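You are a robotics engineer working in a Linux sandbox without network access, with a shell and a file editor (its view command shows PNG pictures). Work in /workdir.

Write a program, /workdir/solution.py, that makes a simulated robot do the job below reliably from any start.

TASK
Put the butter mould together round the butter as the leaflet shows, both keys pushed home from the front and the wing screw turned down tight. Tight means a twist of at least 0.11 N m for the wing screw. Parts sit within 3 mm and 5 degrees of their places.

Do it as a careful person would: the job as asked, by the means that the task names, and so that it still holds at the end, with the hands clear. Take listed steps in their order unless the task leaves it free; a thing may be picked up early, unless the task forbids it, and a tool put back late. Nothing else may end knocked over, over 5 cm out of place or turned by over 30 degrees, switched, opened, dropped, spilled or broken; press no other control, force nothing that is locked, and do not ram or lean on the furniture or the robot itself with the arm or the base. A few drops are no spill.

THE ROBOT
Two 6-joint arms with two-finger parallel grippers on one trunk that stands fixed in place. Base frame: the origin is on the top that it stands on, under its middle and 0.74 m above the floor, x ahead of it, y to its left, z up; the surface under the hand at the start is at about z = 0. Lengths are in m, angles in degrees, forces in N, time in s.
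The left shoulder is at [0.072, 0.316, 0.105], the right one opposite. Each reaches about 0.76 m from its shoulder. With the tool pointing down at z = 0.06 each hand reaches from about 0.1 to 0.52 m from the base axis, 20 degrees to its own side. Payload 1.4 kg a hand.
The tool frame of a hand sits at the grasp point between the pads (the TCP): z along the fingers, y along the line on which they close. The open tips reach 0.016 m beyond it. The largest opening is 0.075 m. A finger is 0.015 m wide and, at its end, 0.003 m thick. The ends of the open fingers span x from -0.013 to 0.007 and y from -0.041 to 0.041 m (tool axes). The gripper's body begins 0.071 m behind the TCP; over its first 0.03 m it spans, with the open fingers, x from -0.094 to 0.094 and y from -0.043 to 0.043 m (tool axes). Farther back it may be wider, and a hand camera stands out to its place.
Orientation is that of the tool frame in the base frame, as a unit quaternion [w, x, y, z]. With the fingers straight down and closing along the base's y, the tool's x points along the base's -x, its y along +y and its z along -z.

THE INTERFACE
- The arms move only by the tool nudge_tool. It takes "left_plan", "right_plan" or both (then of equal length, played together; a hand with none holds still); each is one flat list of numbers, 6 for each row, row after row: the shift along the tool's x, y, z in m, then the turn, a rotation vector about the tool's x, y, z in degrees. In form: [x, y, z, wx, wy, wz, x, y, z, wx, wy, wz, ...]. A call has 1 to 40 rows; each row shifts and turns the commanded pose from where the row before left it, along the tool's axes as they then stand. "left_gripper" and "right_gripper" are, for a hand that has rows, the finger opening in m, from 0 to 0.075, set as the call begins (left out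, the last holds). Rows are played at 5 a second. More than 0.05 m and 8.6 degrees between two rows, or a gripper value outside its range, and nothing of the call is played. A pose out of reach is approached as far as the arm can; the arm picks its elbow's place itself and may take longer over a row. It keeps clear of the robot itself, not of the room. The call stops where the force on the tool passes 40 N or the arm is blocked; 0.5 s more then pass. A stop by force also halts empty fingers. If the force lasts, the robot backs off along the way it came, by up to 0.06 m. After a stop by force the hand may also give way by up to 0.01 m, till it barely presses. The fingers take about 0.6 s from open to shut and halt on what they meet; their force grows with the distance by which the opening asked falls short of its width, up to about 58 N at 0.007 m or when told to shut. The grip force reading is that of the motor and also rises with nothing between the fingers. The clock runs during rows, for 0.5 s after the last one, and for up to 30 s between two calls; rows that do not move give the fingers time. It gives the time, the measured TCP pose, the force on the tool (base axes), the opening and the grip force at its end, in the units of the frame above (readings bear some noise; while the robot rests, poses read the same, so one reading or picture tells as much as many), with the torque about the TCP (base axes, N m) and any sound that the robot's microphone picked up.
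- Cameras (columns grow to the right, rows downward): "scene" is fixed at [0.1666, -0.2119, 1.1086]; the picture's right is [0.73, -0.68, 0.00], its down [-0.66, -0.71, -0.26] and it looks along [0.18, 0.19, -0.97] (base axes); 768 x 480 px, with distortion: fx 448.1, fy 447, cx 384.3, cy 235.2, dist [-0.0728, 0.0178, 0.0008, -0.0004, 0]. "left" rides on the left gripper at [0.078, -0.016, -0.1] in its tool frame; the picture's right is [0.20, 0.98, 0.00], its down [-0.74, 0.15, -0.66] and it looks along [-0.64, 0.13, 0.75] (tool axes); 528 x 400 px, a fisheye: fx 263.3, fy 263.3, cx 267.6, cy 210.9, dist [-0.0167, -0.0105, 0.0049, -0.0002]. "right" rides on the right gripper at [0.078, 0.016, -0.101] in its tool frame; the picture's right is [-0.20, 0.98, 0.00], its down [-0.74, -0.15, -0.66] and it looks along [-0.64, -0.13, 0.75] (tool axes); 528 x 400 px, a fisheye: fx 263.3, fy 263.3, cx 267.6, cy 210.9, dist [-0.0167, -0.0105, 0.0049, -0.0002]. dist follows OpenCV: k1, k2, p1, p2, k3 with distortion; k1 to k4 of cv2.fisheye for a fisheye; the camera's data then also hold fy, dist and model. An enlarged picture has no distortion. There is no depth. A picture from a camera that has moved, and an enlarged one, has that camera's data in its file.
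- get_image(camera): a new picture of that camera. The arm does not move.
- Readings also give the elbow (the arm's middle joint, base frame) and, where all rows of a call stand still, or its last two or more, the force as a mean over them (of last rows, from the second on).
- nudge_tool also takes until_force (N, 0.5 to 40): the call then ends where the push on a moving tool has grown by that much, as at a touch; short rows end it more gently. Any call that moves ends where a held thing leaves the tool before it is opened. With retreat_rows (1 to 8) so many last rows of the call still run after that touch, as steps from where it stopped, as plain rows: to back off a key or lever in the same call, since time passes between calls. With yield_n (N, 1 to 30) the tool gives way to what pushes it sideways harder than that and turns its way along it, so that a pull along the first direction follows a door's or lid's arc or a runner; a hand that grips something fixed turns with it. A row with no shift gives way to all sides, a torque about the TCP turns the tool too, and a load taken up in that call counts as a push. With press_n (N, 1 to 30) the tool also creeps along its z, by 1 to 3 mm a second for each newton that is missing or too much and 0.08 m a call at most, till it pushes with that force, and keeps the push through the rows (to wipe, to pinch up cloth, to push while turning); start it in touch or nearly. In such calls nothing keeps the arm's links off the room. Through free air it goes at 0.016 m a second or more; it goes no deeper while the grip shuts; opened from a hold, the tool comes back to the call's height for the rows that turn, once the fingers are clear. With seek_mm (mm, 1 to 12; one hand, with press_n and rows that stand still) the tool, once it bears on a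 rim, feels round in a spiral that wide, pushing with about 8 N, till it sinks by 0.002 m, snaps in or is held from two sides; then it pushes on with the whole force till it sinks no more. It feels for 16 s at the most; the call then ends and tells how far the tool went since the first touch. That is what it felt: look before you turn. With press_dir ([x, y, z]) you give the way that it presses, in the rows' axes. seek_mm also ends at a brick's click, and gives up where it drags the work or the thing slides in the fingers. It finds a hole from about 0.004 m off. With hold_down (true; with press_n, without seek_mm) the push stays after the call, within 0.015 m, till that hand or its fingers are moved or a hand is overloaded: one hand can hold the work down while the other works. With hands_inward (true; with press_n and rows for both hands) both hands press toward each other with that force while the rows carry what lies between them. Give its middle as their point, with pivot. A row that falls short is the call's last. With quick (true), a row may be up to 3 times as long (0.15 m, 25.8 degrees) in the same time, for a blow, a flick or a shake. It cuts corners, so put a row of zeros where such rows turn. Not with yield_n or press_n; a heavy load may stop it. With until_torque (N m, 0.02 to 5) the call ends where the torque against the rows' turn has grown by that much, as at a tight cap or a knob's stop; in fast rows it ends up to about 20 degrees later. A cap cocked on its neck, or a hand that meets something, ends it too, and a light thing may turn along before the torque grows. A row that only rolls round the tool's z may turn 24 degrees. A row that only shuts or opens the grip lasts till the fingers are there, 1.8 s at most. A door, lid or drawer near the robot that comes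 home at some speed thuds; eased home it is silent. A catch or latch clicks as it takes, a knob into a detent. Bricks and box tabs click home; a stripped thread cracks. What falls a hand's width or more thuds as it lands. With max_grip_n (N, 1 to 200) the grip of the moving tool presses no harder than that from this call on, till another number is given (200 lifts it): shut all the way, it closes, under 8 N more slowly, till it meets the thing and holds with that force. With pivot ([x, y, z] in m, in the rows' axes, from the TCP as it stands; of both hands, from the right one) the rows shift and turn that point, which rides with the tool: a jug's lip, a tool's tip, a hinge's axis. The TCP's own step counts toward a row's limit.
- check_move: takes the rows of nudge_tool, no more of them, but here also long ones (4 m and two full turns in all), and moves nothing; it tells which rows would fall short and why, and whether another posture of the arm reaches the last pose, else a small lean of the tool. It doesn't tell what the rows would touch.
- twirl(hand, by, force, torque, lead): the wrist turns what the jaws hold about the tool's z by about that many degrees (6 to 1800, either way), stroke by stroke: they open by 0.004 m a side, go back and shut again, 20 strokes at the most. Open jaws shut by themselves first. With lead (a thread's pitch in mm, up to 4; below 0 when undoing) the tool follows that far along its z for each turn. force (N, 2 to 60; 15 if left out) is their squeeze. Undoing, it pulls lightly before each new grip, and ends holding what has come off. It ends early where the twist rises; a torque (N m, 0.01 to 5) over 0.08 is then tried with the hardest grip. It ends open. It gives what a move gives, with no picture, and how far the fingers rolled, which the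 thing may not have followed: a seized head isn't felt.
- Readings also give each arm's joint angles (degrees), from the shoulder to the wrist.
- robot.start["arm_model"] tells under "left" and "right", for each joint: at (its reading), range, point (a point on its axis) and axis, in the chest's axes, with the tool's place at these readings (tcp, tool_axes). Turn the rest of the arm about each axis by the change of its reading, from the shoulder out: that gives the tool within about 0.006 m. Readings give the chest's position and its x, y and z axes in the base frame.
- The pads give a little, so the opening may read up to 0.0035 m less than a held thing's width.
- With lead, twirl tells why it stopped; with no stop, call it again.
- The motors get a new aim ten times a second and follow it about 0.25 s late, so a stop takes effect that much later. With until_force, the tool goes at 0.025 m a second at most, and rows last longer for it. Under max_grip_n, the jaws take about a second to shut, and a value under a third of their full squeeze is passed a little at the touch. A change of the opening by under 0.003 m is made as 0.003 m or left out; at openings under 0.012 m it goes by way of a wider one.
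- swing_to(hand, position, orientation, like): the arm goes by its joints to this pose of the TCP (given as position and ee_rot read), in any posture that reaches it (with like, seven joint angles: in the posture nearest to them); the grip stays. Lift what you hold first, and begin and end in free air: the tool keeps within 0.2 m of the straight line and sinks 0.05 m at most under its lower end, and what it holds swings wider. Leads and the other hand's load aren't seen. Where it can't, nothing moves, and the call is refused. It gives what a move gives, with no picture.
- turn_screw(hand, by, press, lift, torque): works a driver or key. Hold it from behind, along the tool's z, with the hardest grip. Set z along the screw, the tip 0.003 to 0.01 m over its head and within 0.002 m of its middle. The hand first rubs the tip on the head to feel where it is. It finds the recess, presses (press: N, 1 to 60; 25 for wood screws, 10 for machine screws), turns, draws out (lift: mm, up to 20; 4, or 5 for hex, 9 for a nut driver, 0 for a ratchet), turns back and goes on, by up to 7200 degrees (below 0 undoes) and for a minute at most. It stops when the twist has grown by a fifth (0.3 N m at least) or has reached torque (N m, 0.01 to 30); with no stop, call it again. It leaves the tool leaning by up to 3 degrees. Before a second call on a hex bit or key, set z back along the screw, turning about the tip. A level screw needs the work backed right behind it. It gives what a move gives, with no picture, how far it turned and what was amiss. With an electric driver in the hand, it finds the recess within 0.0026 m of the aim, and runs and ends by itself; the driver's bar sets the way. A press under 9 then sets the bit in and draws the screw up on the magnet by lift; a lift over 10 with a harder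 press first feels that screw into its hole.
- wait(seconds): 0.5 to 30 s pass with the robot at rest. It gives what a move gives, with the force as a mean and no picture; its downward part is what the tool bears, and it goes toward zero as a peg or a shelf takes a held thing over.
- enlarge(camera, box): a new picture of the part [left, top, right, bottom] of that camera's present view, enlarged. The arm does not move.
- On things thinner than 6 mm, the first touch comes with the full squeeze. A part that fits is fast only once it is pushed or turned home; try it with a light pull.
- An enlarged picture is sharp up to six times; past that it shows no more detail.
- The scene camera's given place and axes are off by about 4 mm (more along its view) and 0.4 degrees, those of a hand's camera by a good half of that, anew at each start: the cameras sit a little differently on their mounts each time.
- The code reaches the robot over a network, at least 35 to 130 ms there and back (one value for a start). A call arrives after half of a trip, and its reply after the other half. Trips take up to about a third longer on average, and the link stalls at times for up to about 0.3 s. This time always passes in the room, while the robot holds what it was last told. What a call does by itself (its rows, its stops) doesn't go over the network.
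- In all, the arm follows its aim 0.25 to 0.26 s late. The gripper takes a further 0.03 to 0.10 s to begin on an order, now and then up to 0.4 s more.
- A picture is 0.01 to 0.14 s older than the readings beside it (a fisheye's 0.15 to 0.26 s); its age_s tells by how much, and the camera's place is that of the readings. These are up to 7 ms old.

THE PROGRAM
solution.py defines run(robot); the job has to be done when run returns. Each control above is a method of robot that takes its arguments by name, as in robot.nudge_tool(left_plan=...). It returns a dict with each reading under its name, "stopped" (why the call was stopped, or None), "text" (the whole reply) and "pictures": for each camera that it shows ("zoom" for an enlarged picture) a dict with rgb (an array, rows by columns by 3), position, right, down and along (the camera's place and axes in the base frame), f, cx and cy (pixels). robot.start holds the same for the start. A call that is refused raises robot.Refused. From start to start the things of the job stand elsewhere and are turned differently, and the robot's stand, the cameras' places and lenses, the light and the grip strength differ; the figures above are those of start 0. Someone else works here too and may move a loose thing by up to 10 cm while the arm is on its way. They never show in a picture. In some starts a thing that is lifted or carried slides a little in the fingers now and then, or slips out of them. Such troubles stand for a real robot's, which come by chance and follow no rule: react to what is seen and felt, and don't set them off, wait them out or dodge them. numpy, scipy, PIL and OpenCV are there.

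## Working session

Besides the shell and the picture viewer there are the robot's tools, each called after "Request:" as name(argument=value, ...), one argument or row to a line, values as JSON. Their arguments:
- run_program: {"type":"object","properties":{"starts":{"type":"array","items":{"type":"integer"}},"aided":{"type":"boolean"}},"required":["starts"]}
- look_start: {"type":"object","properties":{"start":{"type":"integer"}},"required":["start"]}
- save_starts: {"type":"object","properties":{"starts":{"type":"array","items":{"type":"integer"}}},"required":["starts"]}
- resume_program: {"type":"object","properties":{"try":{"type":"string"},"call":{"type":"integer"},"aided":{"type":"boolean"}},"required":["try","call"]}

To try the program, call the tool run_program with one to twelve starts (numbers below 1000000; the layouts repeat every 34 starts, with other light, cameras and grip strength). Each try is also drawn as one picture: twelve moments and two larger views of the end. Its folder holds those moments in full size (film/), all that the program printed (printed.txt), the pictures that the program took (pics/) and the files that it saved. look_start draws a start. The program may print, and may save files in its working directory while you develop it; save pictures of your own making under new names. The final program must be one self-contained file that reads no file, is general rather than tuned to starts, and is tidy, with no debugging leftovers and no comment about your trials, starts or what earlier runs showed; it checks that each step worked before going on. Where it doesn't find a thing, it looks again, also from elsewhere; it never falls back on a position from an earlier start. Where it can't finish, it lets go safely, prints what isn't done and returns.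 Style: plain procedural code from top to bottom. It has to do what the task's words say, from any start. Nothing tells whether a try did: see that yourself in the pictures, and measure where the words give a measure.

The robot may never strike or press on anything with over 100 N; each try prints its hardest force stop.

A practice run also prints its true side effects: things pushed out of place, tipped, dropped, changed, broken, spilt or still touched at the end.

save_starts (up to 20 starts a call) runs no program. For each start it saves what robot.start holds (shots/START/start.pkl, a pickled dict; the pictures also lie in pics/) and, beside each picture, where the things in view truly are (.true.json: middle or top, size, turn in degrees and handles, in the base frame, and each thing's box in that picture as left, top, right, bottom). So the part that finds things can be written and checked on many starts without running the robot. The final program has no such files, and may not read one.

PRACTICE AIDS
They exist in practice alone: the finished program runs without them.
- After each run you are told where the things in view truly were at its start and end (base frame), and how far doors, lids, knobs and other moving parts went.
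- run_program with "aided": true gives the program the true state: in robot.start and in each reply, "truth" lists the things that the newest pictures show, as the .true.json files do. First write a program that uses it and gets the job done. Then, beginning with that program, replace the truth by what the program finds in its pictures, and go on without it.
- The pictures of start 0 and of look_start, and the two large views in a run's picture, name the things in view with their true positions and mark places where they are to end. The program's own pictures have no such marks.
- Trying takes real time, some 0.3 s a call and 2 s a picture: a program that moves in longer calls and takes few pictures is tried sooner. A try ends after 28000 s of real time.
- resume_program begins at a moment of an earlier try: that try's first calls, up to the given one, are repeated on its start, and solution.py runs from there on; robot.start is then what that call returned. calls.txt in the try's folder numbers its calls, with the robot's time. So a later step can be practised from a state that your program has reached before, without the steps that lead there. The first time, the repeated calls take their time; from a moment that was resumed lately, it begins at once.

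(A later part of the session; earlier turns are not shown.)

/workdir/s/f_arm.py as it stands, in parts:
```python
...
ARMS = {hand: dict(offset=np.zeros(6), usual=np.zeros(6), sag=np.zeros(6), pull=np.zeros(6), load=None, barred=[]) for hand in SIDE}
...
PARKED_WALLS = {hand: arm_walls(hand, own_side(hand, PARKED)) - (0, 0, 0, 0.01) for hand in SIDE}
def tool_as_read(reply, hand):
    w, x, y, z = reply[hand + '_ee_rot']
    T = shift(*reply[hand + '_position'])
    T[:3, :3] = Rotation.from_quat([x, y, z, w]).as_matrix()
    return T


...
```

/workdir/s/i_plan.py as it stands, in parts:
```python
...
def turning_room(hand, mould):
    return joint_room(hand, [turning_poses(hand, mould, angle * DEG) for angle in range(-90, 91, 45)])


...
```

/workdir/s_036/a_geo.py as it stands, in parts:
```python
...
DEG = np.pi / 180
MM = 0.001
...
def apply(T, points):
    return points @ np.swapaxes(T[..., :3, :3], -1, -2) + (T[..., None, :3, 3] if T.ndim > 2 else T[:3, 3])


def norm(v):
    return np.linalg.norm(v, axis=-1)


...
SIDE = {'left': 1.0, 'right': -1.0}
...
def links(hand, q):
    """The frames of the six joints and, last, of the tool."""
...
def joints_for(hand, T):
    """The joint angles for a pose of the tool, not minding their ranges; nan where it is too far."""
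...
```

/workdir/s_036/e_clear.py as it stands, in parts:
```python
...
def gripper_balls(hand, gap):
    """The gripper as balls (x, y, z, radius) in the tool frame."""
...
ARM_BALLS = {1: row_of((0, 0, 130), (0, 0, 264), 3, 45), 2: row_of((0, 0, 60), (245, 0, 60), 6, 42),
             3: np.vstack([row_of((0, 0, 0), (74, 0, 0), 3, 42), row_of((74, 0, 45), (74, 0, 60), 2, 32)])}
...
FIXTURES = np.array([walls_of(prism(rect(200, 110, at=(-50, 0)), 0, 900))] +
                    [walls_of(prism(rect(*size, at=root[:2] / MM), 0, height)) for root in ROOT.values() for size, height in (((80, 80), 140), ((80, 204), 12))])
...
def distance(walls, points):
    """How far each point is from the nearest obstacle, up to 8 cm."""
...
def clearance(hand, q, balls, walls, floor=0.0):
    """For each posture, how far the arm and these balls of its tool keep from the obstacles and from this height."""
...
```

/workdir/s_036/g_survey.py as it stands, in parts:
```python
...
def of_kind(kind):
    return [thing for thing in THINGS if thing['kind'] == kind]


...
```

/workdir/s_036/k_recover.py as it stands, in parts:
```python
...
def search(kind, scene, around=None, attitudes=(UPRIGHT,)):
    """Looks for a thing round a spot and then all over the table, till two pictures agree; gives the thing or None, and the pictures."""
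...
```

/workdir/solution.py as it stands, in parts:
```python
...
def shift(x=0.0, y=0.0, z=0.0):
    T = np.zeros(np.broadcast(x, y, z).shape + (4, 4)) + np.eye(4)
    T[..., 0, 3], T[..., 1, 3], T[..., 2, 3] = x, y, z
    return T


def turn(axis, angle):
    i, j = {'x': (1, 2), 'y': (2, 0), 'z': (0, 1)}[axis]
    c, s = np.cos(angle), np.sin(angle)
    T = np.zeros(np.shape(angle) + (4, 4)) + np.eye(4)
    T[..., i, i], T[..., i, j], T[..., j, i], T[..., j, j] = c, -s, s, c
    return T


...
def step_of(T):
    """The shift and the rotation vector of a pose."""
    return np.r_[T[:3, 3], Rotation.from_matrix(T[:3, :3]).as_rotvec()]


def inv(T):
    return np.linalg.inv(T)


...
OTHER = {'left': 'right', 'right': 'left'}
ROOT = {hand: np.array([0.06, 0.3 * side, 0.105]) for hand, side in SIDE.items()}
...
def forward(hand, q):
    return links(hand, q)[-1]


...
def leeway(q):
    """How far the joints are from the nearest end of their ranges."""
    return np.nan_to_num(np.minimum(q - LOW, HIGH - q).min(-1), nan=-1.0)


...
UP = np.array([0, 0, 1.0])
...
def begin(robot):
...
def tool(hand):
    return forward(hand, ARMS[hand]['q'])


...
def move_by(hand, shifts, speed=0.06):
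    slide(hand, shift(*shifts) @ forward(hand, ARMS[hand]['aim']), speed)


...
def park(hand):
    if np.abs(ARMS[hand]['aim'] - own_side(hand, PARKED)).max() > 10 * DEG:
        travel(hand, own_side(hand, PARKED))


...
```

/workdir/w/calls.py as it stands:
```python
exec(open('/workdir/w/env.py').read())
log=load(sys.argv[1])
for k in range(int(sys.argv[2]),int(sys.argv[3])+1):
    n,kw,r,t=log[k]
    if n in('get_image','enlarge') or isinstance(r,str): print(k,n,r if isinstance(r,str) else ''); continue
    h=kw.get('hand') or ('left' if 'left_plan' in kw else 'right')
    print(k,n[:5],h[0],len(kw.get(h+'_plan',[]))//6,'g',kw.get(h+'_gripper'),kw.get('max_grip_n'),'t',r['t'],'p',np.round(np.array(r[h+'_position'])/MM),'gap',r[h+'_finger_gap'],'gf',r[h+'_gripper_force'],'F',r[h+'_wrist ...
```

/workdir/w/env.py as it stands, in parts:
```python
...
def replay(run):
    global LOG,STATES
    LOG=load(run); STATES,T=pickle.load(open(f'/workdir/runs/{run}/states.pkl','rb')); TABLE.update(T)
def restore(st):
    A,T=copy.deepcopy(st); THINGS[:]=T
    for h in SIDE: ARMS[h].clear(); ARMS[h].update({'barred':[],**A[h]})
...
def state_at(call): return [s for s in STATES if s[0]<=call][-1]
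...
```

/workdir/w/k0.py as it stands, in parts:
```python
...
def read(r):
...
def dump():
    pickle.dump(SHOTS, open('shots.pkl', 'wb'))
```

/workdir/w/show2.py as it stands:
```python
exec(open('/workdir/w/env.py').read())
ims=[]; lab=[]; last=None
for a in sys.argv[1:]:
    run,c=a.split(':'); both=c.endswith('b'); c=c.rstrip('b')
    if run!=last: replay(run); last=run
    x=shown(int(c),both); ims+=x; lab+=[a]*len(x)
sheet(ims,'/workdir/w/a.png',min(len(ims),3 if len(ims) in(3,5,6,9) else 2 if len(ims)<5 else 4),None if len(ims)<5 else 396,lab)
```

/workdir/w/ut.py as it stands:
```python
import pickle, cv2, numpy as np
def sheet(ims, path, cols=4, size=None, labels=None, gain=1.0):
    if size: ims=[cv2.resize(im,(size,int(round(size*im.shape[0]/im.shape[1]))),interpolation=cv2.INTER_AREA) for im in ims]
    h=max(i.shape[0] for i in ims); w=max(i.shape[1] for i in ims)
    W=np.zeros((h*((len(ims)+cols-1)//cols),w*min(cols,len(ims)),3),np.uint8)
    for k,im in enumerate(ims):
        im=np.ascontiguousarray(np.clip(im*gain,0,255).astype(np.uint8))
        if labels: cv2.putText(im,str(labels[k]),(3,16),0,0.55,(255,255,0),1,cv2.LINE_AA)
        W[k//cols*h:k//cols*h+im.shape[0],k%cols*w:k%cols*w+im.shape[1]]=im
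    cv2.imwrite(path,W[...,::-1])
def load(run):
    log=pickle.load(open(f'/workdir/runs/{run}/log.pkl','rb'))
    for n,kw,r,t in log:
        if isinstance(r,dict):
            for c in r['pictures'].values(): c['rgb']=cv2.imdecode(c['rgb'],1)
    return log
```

View /workdir/w/a.png

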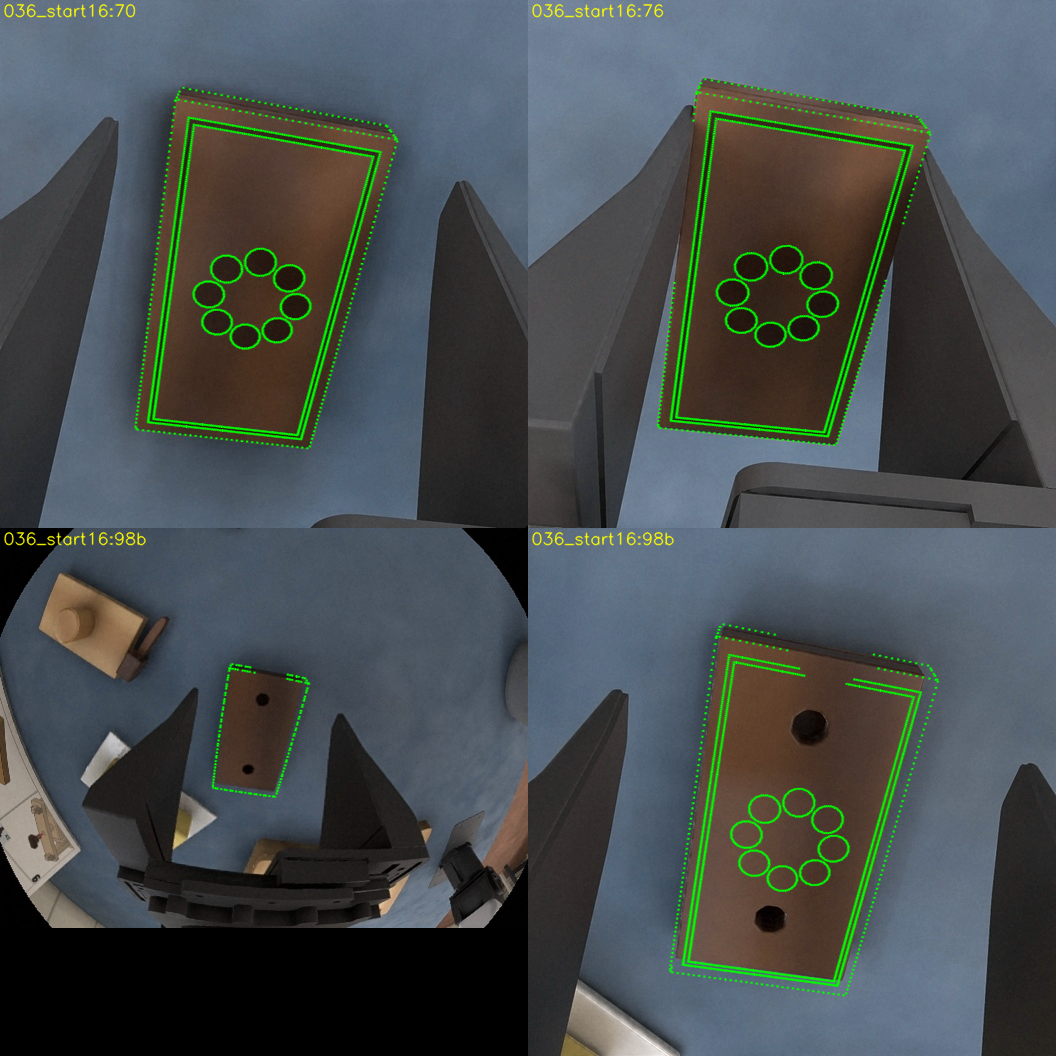

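```bash
cd /workdir && cat > w/t44.py <<'E'
exec(open('/workdir/w/ut.py').read()) if 0 else None
exec(open('/workdir/w/env.py').read())
import re
for run in sys.argv[1:]:
    tr=open(f'runs/{run}/trace.txt').read().split('\n'); L=None; pk=None; o=[]
    for l in tr:
        if ' pick ' in l and 'TROUBLE' not in l: pk=l.split()
        if 'STOPPED' in l and 'left the tool' in l:
            L=L or load(run); n=int(l.split()[0]); h=pk[2]
            n0=max(i for i in range(n) if L[i][0]=='nudge_tool' and L[i][1].get(h+'_gripper')==0)
            p0=np.array(L[n0][2][h+'_position']); p=np.array(L[n][2][h+'_position'])
            o.append(f"{n}:{pk[3]} d{np.round((p-p0)/MM)} dt{L[n][2]['t']-L[n0][2]['t']:.0f} {'SOUND' if any('SOUND' in x and abs(int(x.split()[0])-n)<2 for x in tr if x) else ''}")
        m=re.search(r'load m(\S+)/\d+ slip \[ *(\S+) +(\S+) +(\S+) *\] \[ *(\S+) +(\S+) +(\S+) *\]',l)
        if m and (abs(float(m[4]))>4 or abs(float(m[2]))>4 or abs(float(m[6]))>4): o.append(f"{l.split()[0]}:slide {pk[3]} {m[2]},{m[4]},{m[6]}")
    if o: print(run,' | '.join(o),flush=True)
E
python3 w/t44.py $(ls runs | grep -E "^0(29|31|36)_")
```

```text
029_start0 111:slide butter 2.3,-8.4,-2.9 | 114:slide butter 2.5,-8.7,-3.1 | 134:slide butter 4.1,10.3,0.1 | 223:slide side -0.7,-5.1,-1.7
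029_start1 88:slide pattern 3.7,-3.,5.9
029_start10 64:slide pattern 6.5,-10.,-0.
029_start13 204:slide butter 1.5,4.8,0.2
029_start17 65:slide pattern -2.7,-6.5,1.5 | 292:end d[ 1. -2. 75.] dt3 
029_start21 121:slide butter -1.8,4.2,1.1
029_start4 128:slide butter -0.8,-18.4,-0.8 | 131:slide butter -0.7,-18.8,-1.1
029_start6 107:slide pattern -2.3,-6.2,1.6
029_start7 38:bar d[ 1. -0. 62.] dt3  | 127:pattern d[ 1. -2. 49.] dt3  | 207:slide butter -0.6,-10.7,1.2 | 284:slide side -0.3,-7.4,1.
029_start8 128:slide pattern 2.1,-8.1,-5.7
031_start1 173:slide butter 1.2,4.3,-0.4 | 177:slide butter 0.9,4.7,-0.6 | 544:slide bar 1.2,-6.5,-0.5 | 548:slide bar 1.1,-6.1,-0.3 | 577:bar d[-45.  82. 185.] dt6 
031_start10 124:butter d[183.  60.  12.] dt60 
031_start11 138:butter d[283. 183.  13.] dt85  | 191:slide side 0.7,-20.6,-0.5 | 322:end d[-0. -1. 79.] dt3 
031_start17 224:slide side 4.,-5.3,-5.
031_start18 204:slide butter -0.,5.1,-0.1
031_start2 164:butter d[ 273. -153.   17.] dt53 
031_start21 176:slide butter -0.4,4.7,0.9
031_start7 53:slide bar -0.9,-7.,-1.2 | 58:slide bar -0.9,-7.,-1.2 | 190:butter d[114.  24.  34.] dt50 
031_start8 194:butter d[ -92. -152.   14.] dt45  | 749:slide key 0.1,-4.7,-0.1
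031_start9 211:slide butter -0.4,4.7,-0.2
036_start11 462:slide bar -1.5,-7.5,5.
036_start14 502:slide press 1.8,-6.3,-0.9
036_start15 60:slide bar 0.1,-4.4,0.5 | 178:slide butter 1.4,-11.4,-1.6 | 182:slide butter 0.7,-11.3,-1.8 | 207:slide butter -3.5,-14.1,5.3 | 244:side d[-2. -1. 95.] dt4 
036_start16 78:pattern d[ 14.   8. 197.] dt6 
036_start7 75:key d[ -25. -297.  229.] dt44  | 372:slide butter 0.6,4.7,-1.1 | 703:slide end 4.,5.6,-1.1
036_start8 370:slide end -1.2,4.1,0.1 | 432:slide end 4.5,6.9,-8.4 | 491:slide end 4.4,6.8,-8.4 | 542:slide end 4.4,6.8,-8.4 | 601:slide end 4.5,6.8,-8.5 | 652:slide end 4.5,6.7,-8.5 | 711:slide end 4.5,6.9,-8.5 | 718:slide end 4.5,6.5,-8.6 | 1178:slide screw -0.4,4.7,0.4
```

```bash
cd /workdir && for s in 15 22; do echo == $s; grep -v "^ *[0-9]* *look\|mount\|again\|survey\|gap\|feed" runs/036_start$s/trace.txt | cut -c1-170 | awk '/TROUBLE/{c++} c<5' | tail -22; done
```

```text
== 15
 248 inspect side
 252 found_at_home False
 252 search side
 301   found None 13
 301 TROUBLE refind the side cannot be found
 301 STEP recover+
 301 inspect side
 307 found_at_home False
 307 search side
 356   found None 13
 356 TROUBLE refind the side cannot be found
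 356 STEP recover++
 356 inspect side
 362 found_at_home False
 362 search side
 411   found None 13
 411 TROUBLE refind the side cannot be found
 411 STEP recover+++
 411 inspect side
 417 found_at_home False
 417 search side
 466   found None 13
== 22
 226 set_down (246.0,129.1,43.9,129.5)
 235 pick left butter (239.7,123.3,43.9,128.6) grip [13.  0. 31.] tilt -3 lean 0
 259 TROUBLE pick the butter is not where it was
 259 STEP recover
 261 found_at_home False
 261 search butter
 311   found None 12
 311 TROUBLE refind the butter cannot be found
 311 STEP recover+
 311 found_at_home False
 311 search butter
 359   found None 12
 359 TROUBLE refind the butter cannot be found
 359 STEP recover++
 359 found_at_home False
 359 search butter
 407   found None 12
 407 TROUBLE refind the butter cannot be found
 407 STEP recover+++
 407 found_at_home False
 407 search butter
 455   found None 12
```

```bash
cd /workdir && grep -E "^ *(23[0-9]|24[0-9]|25[0-2]) " runs/036_start15/trace.txt | cut -c1-150; grep -E "^ *(2[2-5][0-9]) " runs/036_start22/trace.txt | cut -c1-150;  python3 w/show2.py 036_start15:250b 036_start22:259b
```

```text
 233   look l butter m0.59/254 w0.68 shift [ 2.4  1.5 -0.6] at (-1.0,0.4,43.9,-0.2)
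 233 STEP back side
 233 pick left side (450.4,436.9,5.0,-108.4) grip [68.  0. 56.] tilt 0 lean 0
 237   look l side m0.75/410 w0.76 shift [ 1.7 -1.4 -2.3]
 240   look l side m0.75/425 w0.75 shift [ 0.4  1.3 -0.1]
 242   gap 9.2
 244 STOPPED stopped in row 5 (left hand): the held thing left the tool; the commanded pose is now the measured one
 245 TROUBLE play the left arm stopped: stopped in row 5 (left hand): the held thing left the tool; the commanded pose is now the measured one
 245 STEP recover
 248 inspect side
 252   look l side m0.24/312 w0.57 shift [0.8 1.6 1.4]
 252 found_at_home False
 252 search side
 222   gap 48.6
 226   look r | load m0.72/227 slip [3.3 0.4 2.1] [-0.2  1.1  0.2]
 226 set_down (246.0,129.1,43.9,129.5)
 230   look r base m0.79/1220 w0.77 shift [ 5.3 -5.1 -1.7] | load m0.70/230 slip [4.  0.2 3.1] [-0.1  0.  -0.1]
 235 pick left butter (239.7,123.3,43.9,128.6) grip [13.  0. 31.] tilt -3 lean 0
 241   again l 0.56 w0.51
 243   again l 0.57 w0.53
 245   look l butter m0.57/256 w0.51 shift [0.4 9.7 6.1]
 248   again l 0.56 w0.50
 250   again l 0.57 w0.51
 252   look l butter m0.58/280 w0.51 shift [-1.3  1.5 -0.3]
 255   again l 0.58 w0.52
 257   again l 0.57 w0.25
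 259   look l butter m0.58/279 w0.25 shift [-8.3  0.1  0.2]
 259 TROUBLE pick the butter is not where it was
 259 STEP recover
```

View /workdir/w/a.png

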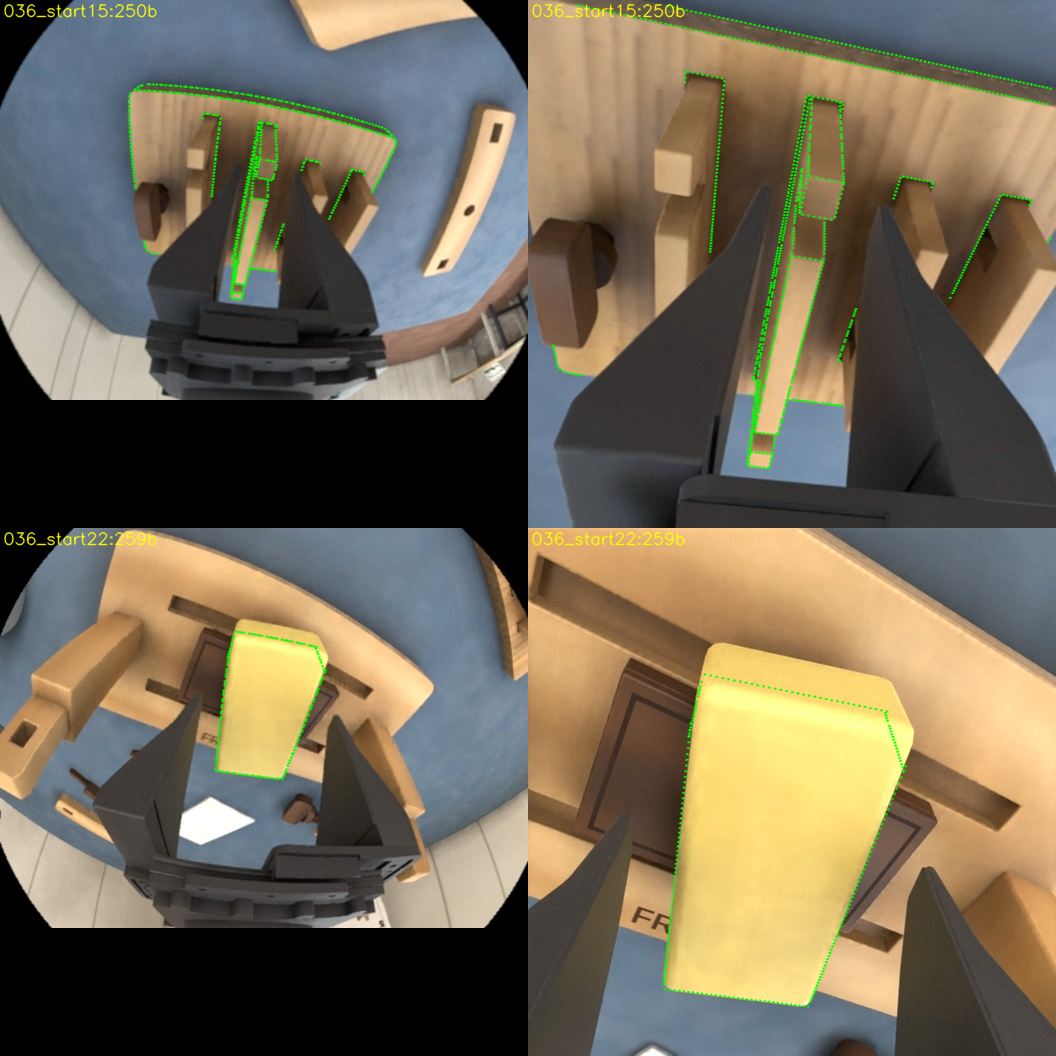

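```bash
cd /workdir && cat > w/raw.py <<'E'
exec(open('/workdir/w/env.py').read())
ims=[];lab=[];last=None
for a in sys.argv[1:]:
    run,c=a.split(':')
    if run!=last: L=load(run); last=run
    n=int(c)
    while not (isinstance(L[n][2],dict) and L[n][2]['pictures']): n+=1
    ims.append(list(L[n][2]['pictures'].values())[0]['rgb']); lab.append(f'{run[4:]}:{n}')
sheet(ims,'/workdir/w/a.png',min(len(ims),3),None,lab)
E
python3 w/raw.py 036_start15:250 036_start15:252 036_start15:258
```

```text
(no output)
```

View /workdir/w/a.png

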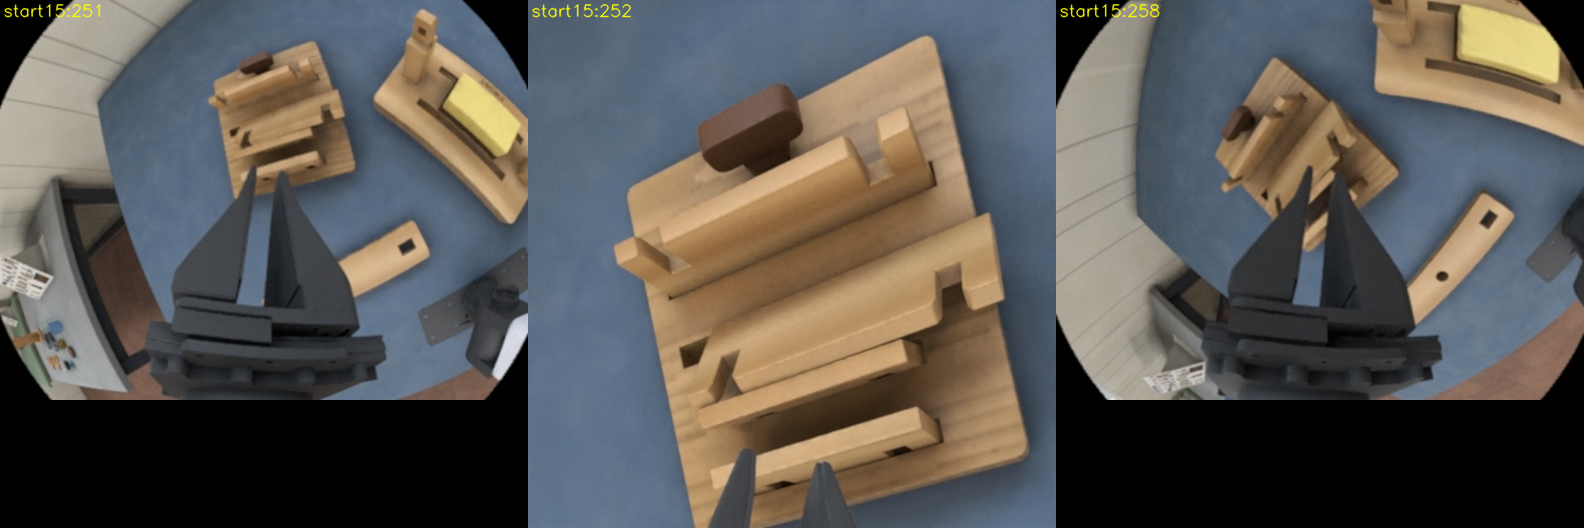

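```bash
cd /workdir && for s in 14 18; do echo == $s; awk '/STEP tighten/{c++} c==1' runs/036_start$s/trace.txt | grep -v "gap" | sed 's/ *shift \[[^]]*\]//' | cut -c1-130 | head -32; done
```

```text
== 14
 772 STEP tighten
 776   look l screw m0.81/340 w0.79 at (-0.2,-0.1,121.8,-155.2)
 779   look l screw m0.82/374 w0.79 at (-0.3,-0.0,121.7,-155.2)
 798   stroke False [0.12, 0.11, 0.1, 0.1] 0
 802   look l screw m0.79/407 w0.78 at (0.1,0.5,121.2,42.1)
 823   stroke False [0.08, 0.07, 0.12, 0.06] 0
 827   look l screw m0.78/405 w0.78 at (0.2,0.4,120.1,-138.8)
 847   stroke False [0.09, 0.09, 0.07, 0.08] 0
 851   look l screw m0.79/405 w0.77 at (-0.6,0.6,119.2,42.4)
 872   stroke False [0.08, 0.08, 0.04, 0.08] 0
 876   look l screw m0.79/400 w0.77 at (-0.4,0.6,118.1,-138.5)
 896   stroke False [0.13, 0.08, 0.07, 0.03] 0
 900   look l screw m0.81/405 w0.79 at (-0.6,0.7,117.1,41.2)
 920   stroke False [0.1, 0.06, 0.03, 0.1] 0
 924   look l screw m0.78/408 w0.77 at (-0.6,0.6,116.3,-138.8)
 944   stroke False [0.06, 0.09, 0.09, 0.1] 0
 948   look l screw m0.80/404 w0.80 at (-0.7,0.5,115.2,41.2)
 968   stroke False [0.03, 0.09, 0.09, 0.08] 0
 972   look l screw m0.78/410 w0.79 at (-0.8,0.6,114.2,-138.7)
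 992   stroke False [0.08, 0.08, 0.08, 0.08] 0
 996   look l screw m0.79/407 w0.78 at (-0.8,0.3,113.2,42.2)
1017   stroke False [0.07, 0.05, 0.08, 0.05] 0
1021   look l screw m0.78/403 w0.79 at (-0.6,0.6,112.2,-138.7)
1041   stroke False [0.09, 0.09, 0.07, 0.07] 0
1045   look l screw m0.81/402 w0.80 at (-0.7,0.6,111.2,41.5)
1065   stroke True [0.09, 0.11, 0.12, 0.2] 4
1067 TROUBLE play the left arm stopped: left hand out of reach, approached as far as the arm can
1067 STEP recover+
== 18
 810 STEP tighten
 814   look l screw m0.81/370 w0.79 at (0.1,-0.7,122.3,14.5)
 817   look l screw m0.79/396 w0.77 at (0.1,-0.9,122.2,14.6)
 824   stroke False [0.11, 0.1, 0.08, 0.08] 0
 828   look l screw m0.78/413 w0.79 at (0.2,-0.1,122.0,-29.3)
 831   stroke False [0.1, 0.08, 0.08, 0.07] 0
 835   look l screw m0.80/412 w0.80 at (0.0,0.4,121.9,-34.1)
 838   stroke False [0.08, 0.08, 0.07, 0.07] 0
 842   look l screw m0.79/411 w0.79 at (-0.3,0.5,121.9,-37.1)
 845   stroke False [0.08, 0.07, 0.07, 0.05] 0
 849   look l screw m0.79/416 w0.78 at (-0.2,0.4,121.9,-38.9)
 852   stroke False [0.07, 0.07, 0.05, 0.12] 0
 856   look l screw m0.79/417 w0.78 at (-0.1,0.5,121.9,-40.6)
 858   stroke False [0.07, 0.07, 0.05, 0.12] 0
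 862   look l screw m0.79/416 w0.78 at (-0.2,0.4,121.8,-40.5)
 866   stroke False [0.05, 0.12, 0.11, 0.08] 0
 870   look l screw m0.79/416 w0.76 at (0.1,0.5,121.8,-51.3)
 873   stroke False [0.12, 0.11, 0.08, 0.08] 0
 877   look l screw m0.79/416 w0.76 at (0.1,0.7,121.7,-52.0)
 881   stroke False [0.08, 0.08, 0.05, 0.13] 0
 885   look l screw m0.79/415 w0.74 at (0.1,0.5,121.8,-62.5)
 888   stroke False [0.08, 0.05, 0.13, 0.05] 0
 892   look l screw m0.77/421 w0.74 at (-0.0,0.5,121.7,-63.2)
 895   stroke False [0.05, 0.13, 0.05, 0.07] 0
 899   look l screw m0.79/413 w0.74 at (0.2,0.6,121.5,-73.1)
 902   stroke False [0.13, 0.05, 0.07, 0.1] 0
 906   look l screw m0.80/413 w0.71 at (0.2,0.7,121.2,-75.0)
 909   stroke False [0.05, 0.07, 0.1, 0.11] 0
 913   look l screw m0.79/422 w0.76 at (0.2,0.6,121.4,-84.6)
 916   stroke False [0.07, 0.1, 0.11, 0.14] 0
 920   look l screw m0.80/419 w0.80 at (0.2,0.5,121.7,-93.2)
 923   stroke False [0.1, 0.11, 0.14, 0.11] 0
```

```bash
cd /workdir && for s in 14 18; do echo == $s; grep -E "TROUBLE|drag|base at|search|STEP (wing|tighten)" runs/036_start$s/trace.txt | cut -c1-150 | head -14; done; cat > w/t45.py <<'E'
exec(open('/workdir/w/env.py').read())
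for run in sys.argv[1:]:
    L=load(run)
    for i,(n,kw,r,t) in enumerate(L):
        if isinstance(r,dict):
            for k in r:
                if 'out of reach' in k: h=k.split()[0]; print(run[4:],i,len(kw[h+'_plan'])//6,str(r[k])[:200],(joints_for(h,tool_as_read(r,h))/DEG).round())
E
python3 w/t45.py 036_start{14,18,7,8,11,12,17,21} | cut -c1-330; python3 - <<'E'
exec(open('/workdir/w/env.py').read())
replay('036_start18')
for c in (828,866):
    restore(state_at(c)[-1]); h='left'; bar=of_kind('bar')[0]; print(ARMS[h]['offset']/DEG, ARMS[h]['q']/DEG, len(ARMS[h]['barred']), [ (turning_room(h,bar['pose'])/DEG).round(1) for h in SIDE], bar['pose'][:3,3])
E
```

```text
== 14
  63 drag left (460.0,199.7,0.0,20.6) -> (300.0,179.7,0.0,-69.4)
  83   base at (301.7,178.7,0.0,-68.8)
 478 TROUBLE fit_part the pressing block does not sit in its place
 732 STEP wing screw
 772 STEP tighten
1067 TROUBLE play the left arm stopped: left hand out of reach, approached as far as the arm can
1069 STEP tighten+
1196 TROUBLE tighten the wing screw does not get tight
1198 STEP tighten++
1328 TROUBLE tighten the wing screw does not get tight
1330 STEP tighten+++
1457 TROUBLE tighten the wing screw does not get tight
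1459 STEP tighten++++
1589 TROUBLE tighten the wing screw does not get tight
== 18
  93 drag left (509.3,328.0,0.0,-2.4) -> (309.3,268.0,0.0,27.6)
 113   base at (314.7,272.7,0.0,28.2)
 767 STEP wing screw
 810 STEP tighten
 968 TROUBLE tighten the wing screw does not get tight
 970 STEP tighten+
1123 TROUBLE tighten the wing screw does not get tight
1125 STEP tighten++
1283 TROUBLE tighten the wing screw does not get tight
1285 STEP tighten+++
1437 TROUBLE tighten the wing screw does not get tight
1439 STEP tighten++++
1595 TROUBLE tighten the wing screw does not get tight
1597 STEP tighten+++++
start14 1066 1 row 1 (row 1: the arm can't take that pose from this posture; short by 0.0 m and 5.0 degrees) [-28.  10.  -2.  81.   3.   5.]
[-0.05 -0.18 -0.28 -3.74  1.85  1.61] [  7.09  14.03  -7.81  82.62   0.74 -79.53] 0 [np.float64(-3.2), np.float64(-57.3)] [0.39 0.3  0.12]
[ 0.07 -0.31 -0.16 -3.63  1.65  1.83] [  6.92  15.78  -9.73  83.59   0.03 -68.23] 0 [np.float64(-2.8), np.float64(-57.3)] [0.39 0.3  0.12]
```

```bash
cd /workdir && cat > w/t46.py <<'E'
import re,sys,numpy as np
for run in sys.argv[1:]:
    step=''; o=[]
    for l in open(f'runs/{run}/trace.txt'):
        if 'STEP' in l and 'recover' not in l: step=' '.join(l.split()[2:])
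        m=re.search(r'look . (\w+) m(\S+)/\d+ (?:w\S+ )?shift \[ *(\S+) +(\S+) +(\S+) *\]',l)
        if m and np.linalg.norm([float(m[i]) for i in (3,4,5)])>22: o.append(f"{l.split()[0]}:{m[1]}({step}) shift {m[3]},{m[4]} m{m[2]}")
        if 'TROUBLE' in l and 'not where' in l: o.append(f"{l.split()[0]}:{l.split()[4]}({step}) lost")
    print(run[4:],' | '.join(o[:4]))
E
python3 w/t46.py $(ls runs | grep -E "^0(29|31|36)_") | awk 'NF>1' | cut -c1-260; python3 w/calls.py 036_start14 1064 1067 | cut -c1-200; python3 - <<'E'
exec(open('/workdir/w/env.py').read())
L=load('036_start14'); print(np.round(L[1066][1]['left_plan'],4), L[1066][1].keys(), L[1066][2]['text'][-520:])
E
```

```text
start21 395:press(pressing block) lost
start5 494:key(second key) lost
start6 34:base(pattern block) lost
start8 51:base(pattern block) shift 25.8,-5.2 m0.24 | 51:base(pattern block) lost | 376:base(butter+) lost
start1 71:base(pattern block) lost | 816:base(second key) lost
start10 494:base(bridge bar) lost
start18 781:screw(wing screw) lost | 811:bar(wing screw+) shift -17.4,16.5 m0.74 | 814:bar(wing screw+) lost
start21 65:base(pattern block) lost | 415:press(pressing block) lost | 533:bar(bridge bar+) lost
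start22 211:base(pattern block) shift -2.5,39.8 m0.55
start7 203:butter(butter+) lost | 215:butter(butter++) lost | 227:butter(butter+++) lost | 239:butter(butter++++) lost
start8 72:base(pattern block) lost | 681:base(bridge bar++) lost
start16 98:pattern(pattern block+) lost | 118:pattern(pattern block++) shift 18.1,-3.1 m0.26 | 118:pattern(pattern block++) lost | 138:pattern(pattern block+++) lost
start18 160:base(pattern block) shift -77.,-12.5 m0.68
start22 259:butter(butter) lost
start7 108:base(pattern block+) shift -1.8,-79.3 m0.15 | 108:base(pattern block+) lost | 149:key(pattern block++) shift -20.4,-26.1 m0.62 | 232:pattern(pattern block++) shift 21.1,-6.8 m0.36
1064 nudge l 1 g None None t 1186.4 p [305. 168. 152.] gap 0.0488 gf 55.2 F [4.3, -1.2, 1.5] left joints allow a turn about the tool's z of=[110.0, -130.0] 
1065 nudge l 1 g None None t 1187.2 p [305. 168. 152.] gap 0.0488 gf 54.7 F [3.9, -1.8, 1.8] left joints allow a turn about the tool's z of=[110.0, -130.0] 
1066 nudge l 1 g 0.072 200 t 1189.0 p [306. 167. 151.] gap 0.0718 gf 0.1 F [0.7, -0.1, 0.3] left hand out of reach, approached as far as the arm can=row 1 (row 1: the arm can't take that pose from thi
1067 swing l 0 g None None t 1189.8 p [306. 167. 151.] gap 0.0718 gf 0.1 F [0.6, 0.0, -1.3] 
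[-0. -0.  0.  0. -0. -0.] dict_keys(['left_plan', 'max_grip_n', 'left_gripper']) rees)
right_position: [0.2253, -0.3734, 0.2485]
right_ee_rot: [0.267, 0.228, 0.936, -0.037]
right_wrist_force: [0.3, -0.2, 0.4]
right_mean force: [-0.1, 0.06, -0.14]
right_wrist_torque: [-0.01, 0.02, 0.0]
right_finger_gap: 0.022
right_gripper_force: 0.0
right_joint angles: [-26.6, -30.4, 0.0, 99.5, 79.7, 87.5, 1.5]
right_elbow: [-0.041, -0.249, 0.333]
left joints allow a turn about the tool's z of: [120.0, -130.0]
chest position: [-0.0001, -0.0, 0.105]
chest axes: [[1.0, 0.0, 0.0], [0.0, 1.0, 0.0], [0.0, 0.0, 1.0]]
```

```bash
cd /workdir && cat s/[a-x]_*.py > solution.py && cat >> solution.py <<'E'

def run(robot):
    import pickle
    begin(robot)
    for hand in SIDE:
        move_by(hand, max(0.01, 0.23 - tool(hand)[2, 3]) * UP, 0.15)
    for hand in SIDE:
        park(hand)
    rng = np.random.default_rng(0); out = []
    for case in range(700):
        hand = ('left', 'right')[case % 2]; arm = ARMS[hand]
        centre = [ROOT[OTHER[hand]], ROOT[hand], np.array([0.03, 0, 0])][case % 3]
        while True:
            a, r = rng.uniform(-100, 100) * DEG, rng.uniform(0.06, 0.2)
            T = shift(centre[0] + r * np.cos(a), centre[1] + r * np.sin(a), rng.uniform(0.015, 0.12)) @ turn('z', rng.uniform(0, 7)) @ turn('y', rng.uniform(0, 50) * DEG) @ turn('z', rng.uniform(0, 7)) @ turn('x', np.pi)
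            q = joints_for(hand, T)
            if leeway(q) > 2 * DEG and q[2] > -60 * DEG: break
        free = shift(0.32 - 0.0, np.clip(T[1, 3], -0.3, 0.3) * (0.5 if case % 3 == 0 else 1), 0.14) @ (shift(*-T[:3, 3]) @ T)
        via = joints_for(hand, free)
        if not leeway(via) > 0: via = (q + arm['aim']) / 2
        path = np.vstack([np.linspace(arm['aim'], via, 6)[1:], np.linspace(via, q, 31)[1:]])
        P = [arm['command']] + list(forward(hand, path))
        rows = [step_of(inv(A) @ B) * np.r_[1, 1, 1, [1 / DEG] * 3] for A, B in zip(P, P[1:])]
        try:
            r = robot.check_move(**{hand + '_plan': np.ravel(rows).tolist()}); r = r['text']
        except robot.Refused as e:
            r = 'REFUSED ' + str(e)
        out.append((hand, path, r))
    pickle.dump((out, {h: ARMS[h]['q'] for h in SIDE}), open('probe.pkl', 'wb'))
E
python3 -m py_compile solution.py
```

```text
(no output)
```

Request:
run_program(
  starts=[10],
)

```text
start 10: the program ran to its end; ended at 97 s after 706 calls; force stops 0; side effects: none; picture: runs/037_start10/film.png
truly, at the start (base frame, m): mould base middle [0.239, 0.051, 0.078], turned 71.0 degrees; pattern block middle [0.268, -0.186, 0.006], turned 158.0 degrees; block of butter middle [0.423, -0.122, 0.021], turned -86.0 degrees; pressing block middle [0.41, -0.328, 0.017], turned 92.0 degrees; long side middle [0.371, 0.363, 0.037], turned -109.0 degrees; end board middle [0.296, 0.39, 0.033], turned -109.0 degrees; wooden key middle [0.144, -0.233, 0.009], turned 9.0 degrees; long side middle [0.409, 0.35, 0.037], turned -109.0 degrees; end board middle [0.333, 0.377, 0.033], turned -109.0 degrees; wooden key middle [0.209, -0.361, 0.009], turned 150.0 degrees; bridge bar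 middle [0.522, 0.051, 0.008], turned 95.0 degrees; wing screw middle [0.393, 0.168, 0.013], turned -19.0 degrees; drying block middle [0.372, 0.363, 0.01], turned -109.0 degrees; butter slab middle [0.423, -0.122, 0.003], turned -86.0 degrees; leaflet middle [0.703, -0.256, 0.133], turned -93.0 degrees
truly, at the end (base frame, m): mould base middle [0.239, 0.051, 0.078], turned 71.0 degrees; pattern block middle [0.268, -0.186, 0.006], turned 158.0 degrees; block of butter middle [0.423, -0.122, 0.021], turned -86.0 degrees; pressing block middle [0.41, -0.328, 0.017], turned 92.0 degrees; long side middle [0.371, 0.363, 0.037], turned -109.0 degrees; end board middle [0.296, 0.39, 0.033], turned -109.0 degrees; wooden key middle [0.144, -0.233, 0.009], turned 9.0 degrees; long side middle [0.409, 0.35, 0.037], turned -109.0 degrees; end board middle [0.333, 0.377, 0.033], turned -109.0 degrees; wooden key middle [0.209, -0.361, 0.009], turned 150.0 degrees; bridge bar middle [0.522, 0.051, 0.008], turned 95.0 degrees; wing screw middle [0.393, 0.168, 0.013], turned -19.0 degrees; drying block middle [0.372, 0.363, 0.01], turned -109.0 degrees; butter slab middle [0.423, -0.122, 0.003], turned -86.0 degrees
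```

```bash
cd /workdir && cat > w/t47.py <<'E'
exec(open('/workdir/w/env.py').read())
import re,collections
out,Q=pickle.load(open('runs/037_start10/probe.pkl','rb'))
print(collections.Counter(w for o in out for w in set(re.findall(r'row \d+: ([^;]*);',o[2]))))
seen=set()
for o in out:
    k=tuple(sorted(set(re.findall(r'row \d+: ([^;]*);',o[2]))))
    if k not in seen and len(seen)<5: seen.add(k); print('>',o[2][:420].replace('\n',' | '))
E
python3 w/t47.py
```

```text
Counter({"the arm would meet the robot's body": 217, 'the arm would meet the other arm': 63})
> left hand would fall short: row 32, 33, 34, 35 (row 32: the arm would meet the robot's body; short by 0.005 m and 1.0 degrees; no clear posture reaches the last pose from here)
> every row is in reach
> right hand would fall short: row 30, 31, 32, 33, 34, 35 (row 30: the arm would meet the other arm; short by 0.008 m and 0.0 degrees; no clear posture reaches the last pose from here)
```

```bash
cd /workdir && cat > w/t48.py <<'E'
exec(open('/workdir/w/env.py').read())
import re
out,Q=pickle.load(open('runs/037_start10/probe.pkl','rb'))
bad=[];good=[]
for n,(hand,path,txt) in enumerate(out):
    m=re.search(r'\(row (\d+): ([^;]*); short by (\S+) m',txt)
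    k=int(m[1])-1 if m else 35
    good+=[(hand,path[j]) for j in range(5,k)][-6:]
    if m and k>5: bad.append((hand,path[k],m[2][-4:],n%3,float(m[3])))
def model(hand,q):
    return clearance(hand,q[None],gripper_balls(hand,.075),np.concatenate([FIXTURES,PARKED_WALLS[OTHER[hand]]]),-1)[0]
if __name__=='__main__':
  G=np.array([model(*g) for g in good]); print('good',len(G),np.percentile(G,[0,5,25,50])/MM)
  for why in ('body',' arm'):
    for c in range(3):
        B=np.array([model(b[0],b[1]) for b in bad if b[2]==why and b[3]==c])
        if len(B): print(why,c,len(B),np.percentile(B,[0,25,50,75,95,100])/MM)
  for b in [b for b in bad if model(b[0],b[1])>.003][:25]:
    T=forward(b[0],b[1]); print(b[0][0],b[2],b[3],(b[1]/DEG).round(),(T[:3,3]/MM).round(),round(model(b[0],b[1])/MM),b[4])
E
python3 w/t48.py
```

```text
good 4193 [-95.64 -41.36 -14.74   1.99]
body 0 42 [-88.96 -53.5  -17.88   1.05  14.73  32.03]
body 1 114 [-72.24 -26.1  -19.11 -16.31   2.64  19.04]
body 2 61 [-79.08 -51.53 -35.55 -19.93   6.49  10.77]
 arm 0 60 [-56.07 -35.69 -28.3  -21.56 -15.    -4.42]
 arm 2 3 [-47.72 -41.17 -34.62 -34.22 -33.9  -33.82]
r body 2 [ 80. -39.  58.  56. -19. -85.] [  76. -137.   49.] 11 0.005
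r body 0 [ 72.  54. -42.  74. -23.  56.] [113. 182.  53.] 32 0.013
r body 2 [ 34.  -5.  52.  61. -35.  21.] [  85. -151.   51.] 10 0.008
r body 0 [ 71.  41. -11.  30. -32.  12.] [135. 205.  27.] 17 0.01
l body 1 [ 99. -32.  49.  65.   6. -24.] [ 76. 430.  75.] 8 0.006
r body 2 [105. -31.  48.  69.  -3. -76.] [  54. -154.   74.] 6 0.007
l body 2 [-76. -26.  54.  56.  13. -45.] [ 28. 145.  50.] 8 0.005
l body 1 [ 95. -21.  58.  51.  11. -68.] [121. 453.  21.] 16 0.004
l body 1 [ 91.  -9.  42.  78.  -6. -89.] [ 83. 427.  56.] 9 0.008
r body 1 [ 79.   4.  36.  75.  -7. -73.] [ 109. -159.   39.] 6 0.007
l body 0 [-77.  38. -11.  52.  13. -73.] [  87. -161.   26.] 9 0.018
l body 0 [-80.  43. -29.  66.  -3. -60.] [ 111. -171.   50.] 6 0.01
r body 1 [-45.   8.  45.  67.  29. -35.] [  68. -454.   43.] 19 0.004
l body 0 [-81.  21.  15.   7.  10.  28.] [ 128. -194.   64.] 6 0.007
l body 0 [-78.  28.   1.  28.   8. -96.] [ 102. -218.   77.] 5 0.006
r body 0 [  81.   24.    9.   34.  -23. -104.] [109. 169.  42.] 6 0.005
l body 0 [-73.  39.  -7.  51.  28. -99.] [  86. -170.   36.] 12 0.009
r body 1 [-86.  -2.  46.  73. -14.  55.] [ 143. -399.   51.] 5 0.005
l body 0 [-76.  41. -24.  69.  47.  88.] [  78. -166.   70.] 15 0.011
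r body 0 [ 74.  45. -22.  53. -36.   3.] [ 95. 174.  38.] 8 0.02
```

```bash
cd /workdir && python3 w/t45.py 036_start10 | cut -c1-220; cat > w/t49.py <<'E'
import sys; sys.argv=sys.argv[:1]; src=open('w/t48.py').read().replace("__name__=='__main__'","0"); exec(src)
def parts(hand,q):
    fr=links(hand,q); balls=gripper_balls(hand,.075)
    pts=np.concatenate([apply(fr[6],balls[:,:3])]+[apply(fr[k],b[:,:3]) for k,b in ARM_BALLS.items()]); rad=np.concatenate([balls[:,3]]+[b[:,3] for b in ARM_BALLS.values()])
    o=1 if hand=='left' else 3; t=4-o
    u=apply(inv(fr[1]),pts[:len(balls)]); u[:,2]-=np.clip(u[:,2],0,.264)
    return [(distance(w,pts)-rad).min() for w in (FIXTURES[:1],FIXTURES[o:o+1],FIXTURES[o+1:o+2],FIXTURES[t:t+1],FIXTURES[t+1:t+2],PARKED_WALLS[OTHER[hand]])]+[(norm(u)-balls[:,3]).min()-.062]
G=np.array([parts(*g) for g in good])/MM; B=np.array([parts(b[0],b[1]) for b in bad])/MM
names='trunk ownroot ownplate othroot othplate otharm upperarm'.split()
for i,n in enumerate(names):
    solo=np.delete(B,i,1).min(1)>B[:,i]+12
    print(n,'good min',np.percentile(G[:,i],[0,.5,2]).round(),'bad solo',solo.sum(),np.percentile(B[solo,i],[0,25,50,75,100]).round() if solo.any() else '')
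E
python3 w/t49.py
```

```text
start10 57 8 row 1 (row 1: the arm would meet the robot's body; short by 0.009 m and 0.0 degrees) [-80.  30.  -4.  28.   1. -88.]
start10 77 8 row 1 (row 1: the arm would meet the robot's body; short by 0.007 m and 0.0 degrees) [-80.  39. -24.  47.   2. -59.]
start10 82 19 row 15 (row 15: the arm would meet the other arm; short by 0.005 m and 1.0 degrees) [-80.  32. -19.  34.   4. -32.]
start10 87 17 row 11 (row 11: the arm would meet the other arm; short by 0.005 m and 1.0 degrees) [-80.  32. -20.  34.   3. -32.]
start10 104 8 row 4 (row 4: the arm would meet the robot's body; short by 0.006 m and 0.0 degrees) [-81.  35.  -8.  20.   3. -32.]
start10 107 13 row 1 (row 1: the arm would meet the other arm; short by 0.009 m and 0.0 degrees) [-81.  35.  -8.  21.   3. -32.]
start10 110 13 row 1 (row 1: the arm would meet the other arm; short by 0.019 m and 1.0 degrees) [-81.  35.  -8.  21.   3. -32.]
start10 113 13 row 1 (row 1: the arm would meet the other arm; short by 0.021 m and 1.0 degrees) [-81.  35.  -8.  22.   3. -32.]
trunk good min [-96. -74. -55.] bad solo 78 [-89. -57. -47. -35.   6.]
ownroot good min [-9.  3.  9.] bad solo 0 
ownplate good min [ 1. 21. 34.] bad solo 1 [1. 1. 1. 1. 1.]
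othroot good min [-8.  6. 15.] bad solo 0 
othplate good min [-2. 25. 35.] bad solo 2 [ 9. 10. 11. 11. 12.]
otharm good min [-38. -27. -18.] bad solo 35 [-40. -31. -24. -18.  15.]
upperarm good min [-35. -30. -25.] bad solo 118 [-36. -26. -19. -16.  11.]
```

```bash
cd /workdir && ls runs/036_start10/film | head -20; python3 - <<'E'
import cv2,glob,numpy as np
f=sorted(glob.glob('/workdir/runs/036_start10/film/*'))
a=[cv2.imread(f[k]) for k in (5,8)]; print(a[0].shape)
cv2.imwrite('/workdir/w/a.png',np.hstack(a))
E
```

```text
00_0s.png
01_14s.png
02_26s.png
03_39s.png
04_62s.png
05_79s.png
06_102s.png
07_118s.png
08_132s.png
09_155s.png
10_172s.png
11_187s.png
(400, 640, 3)
```

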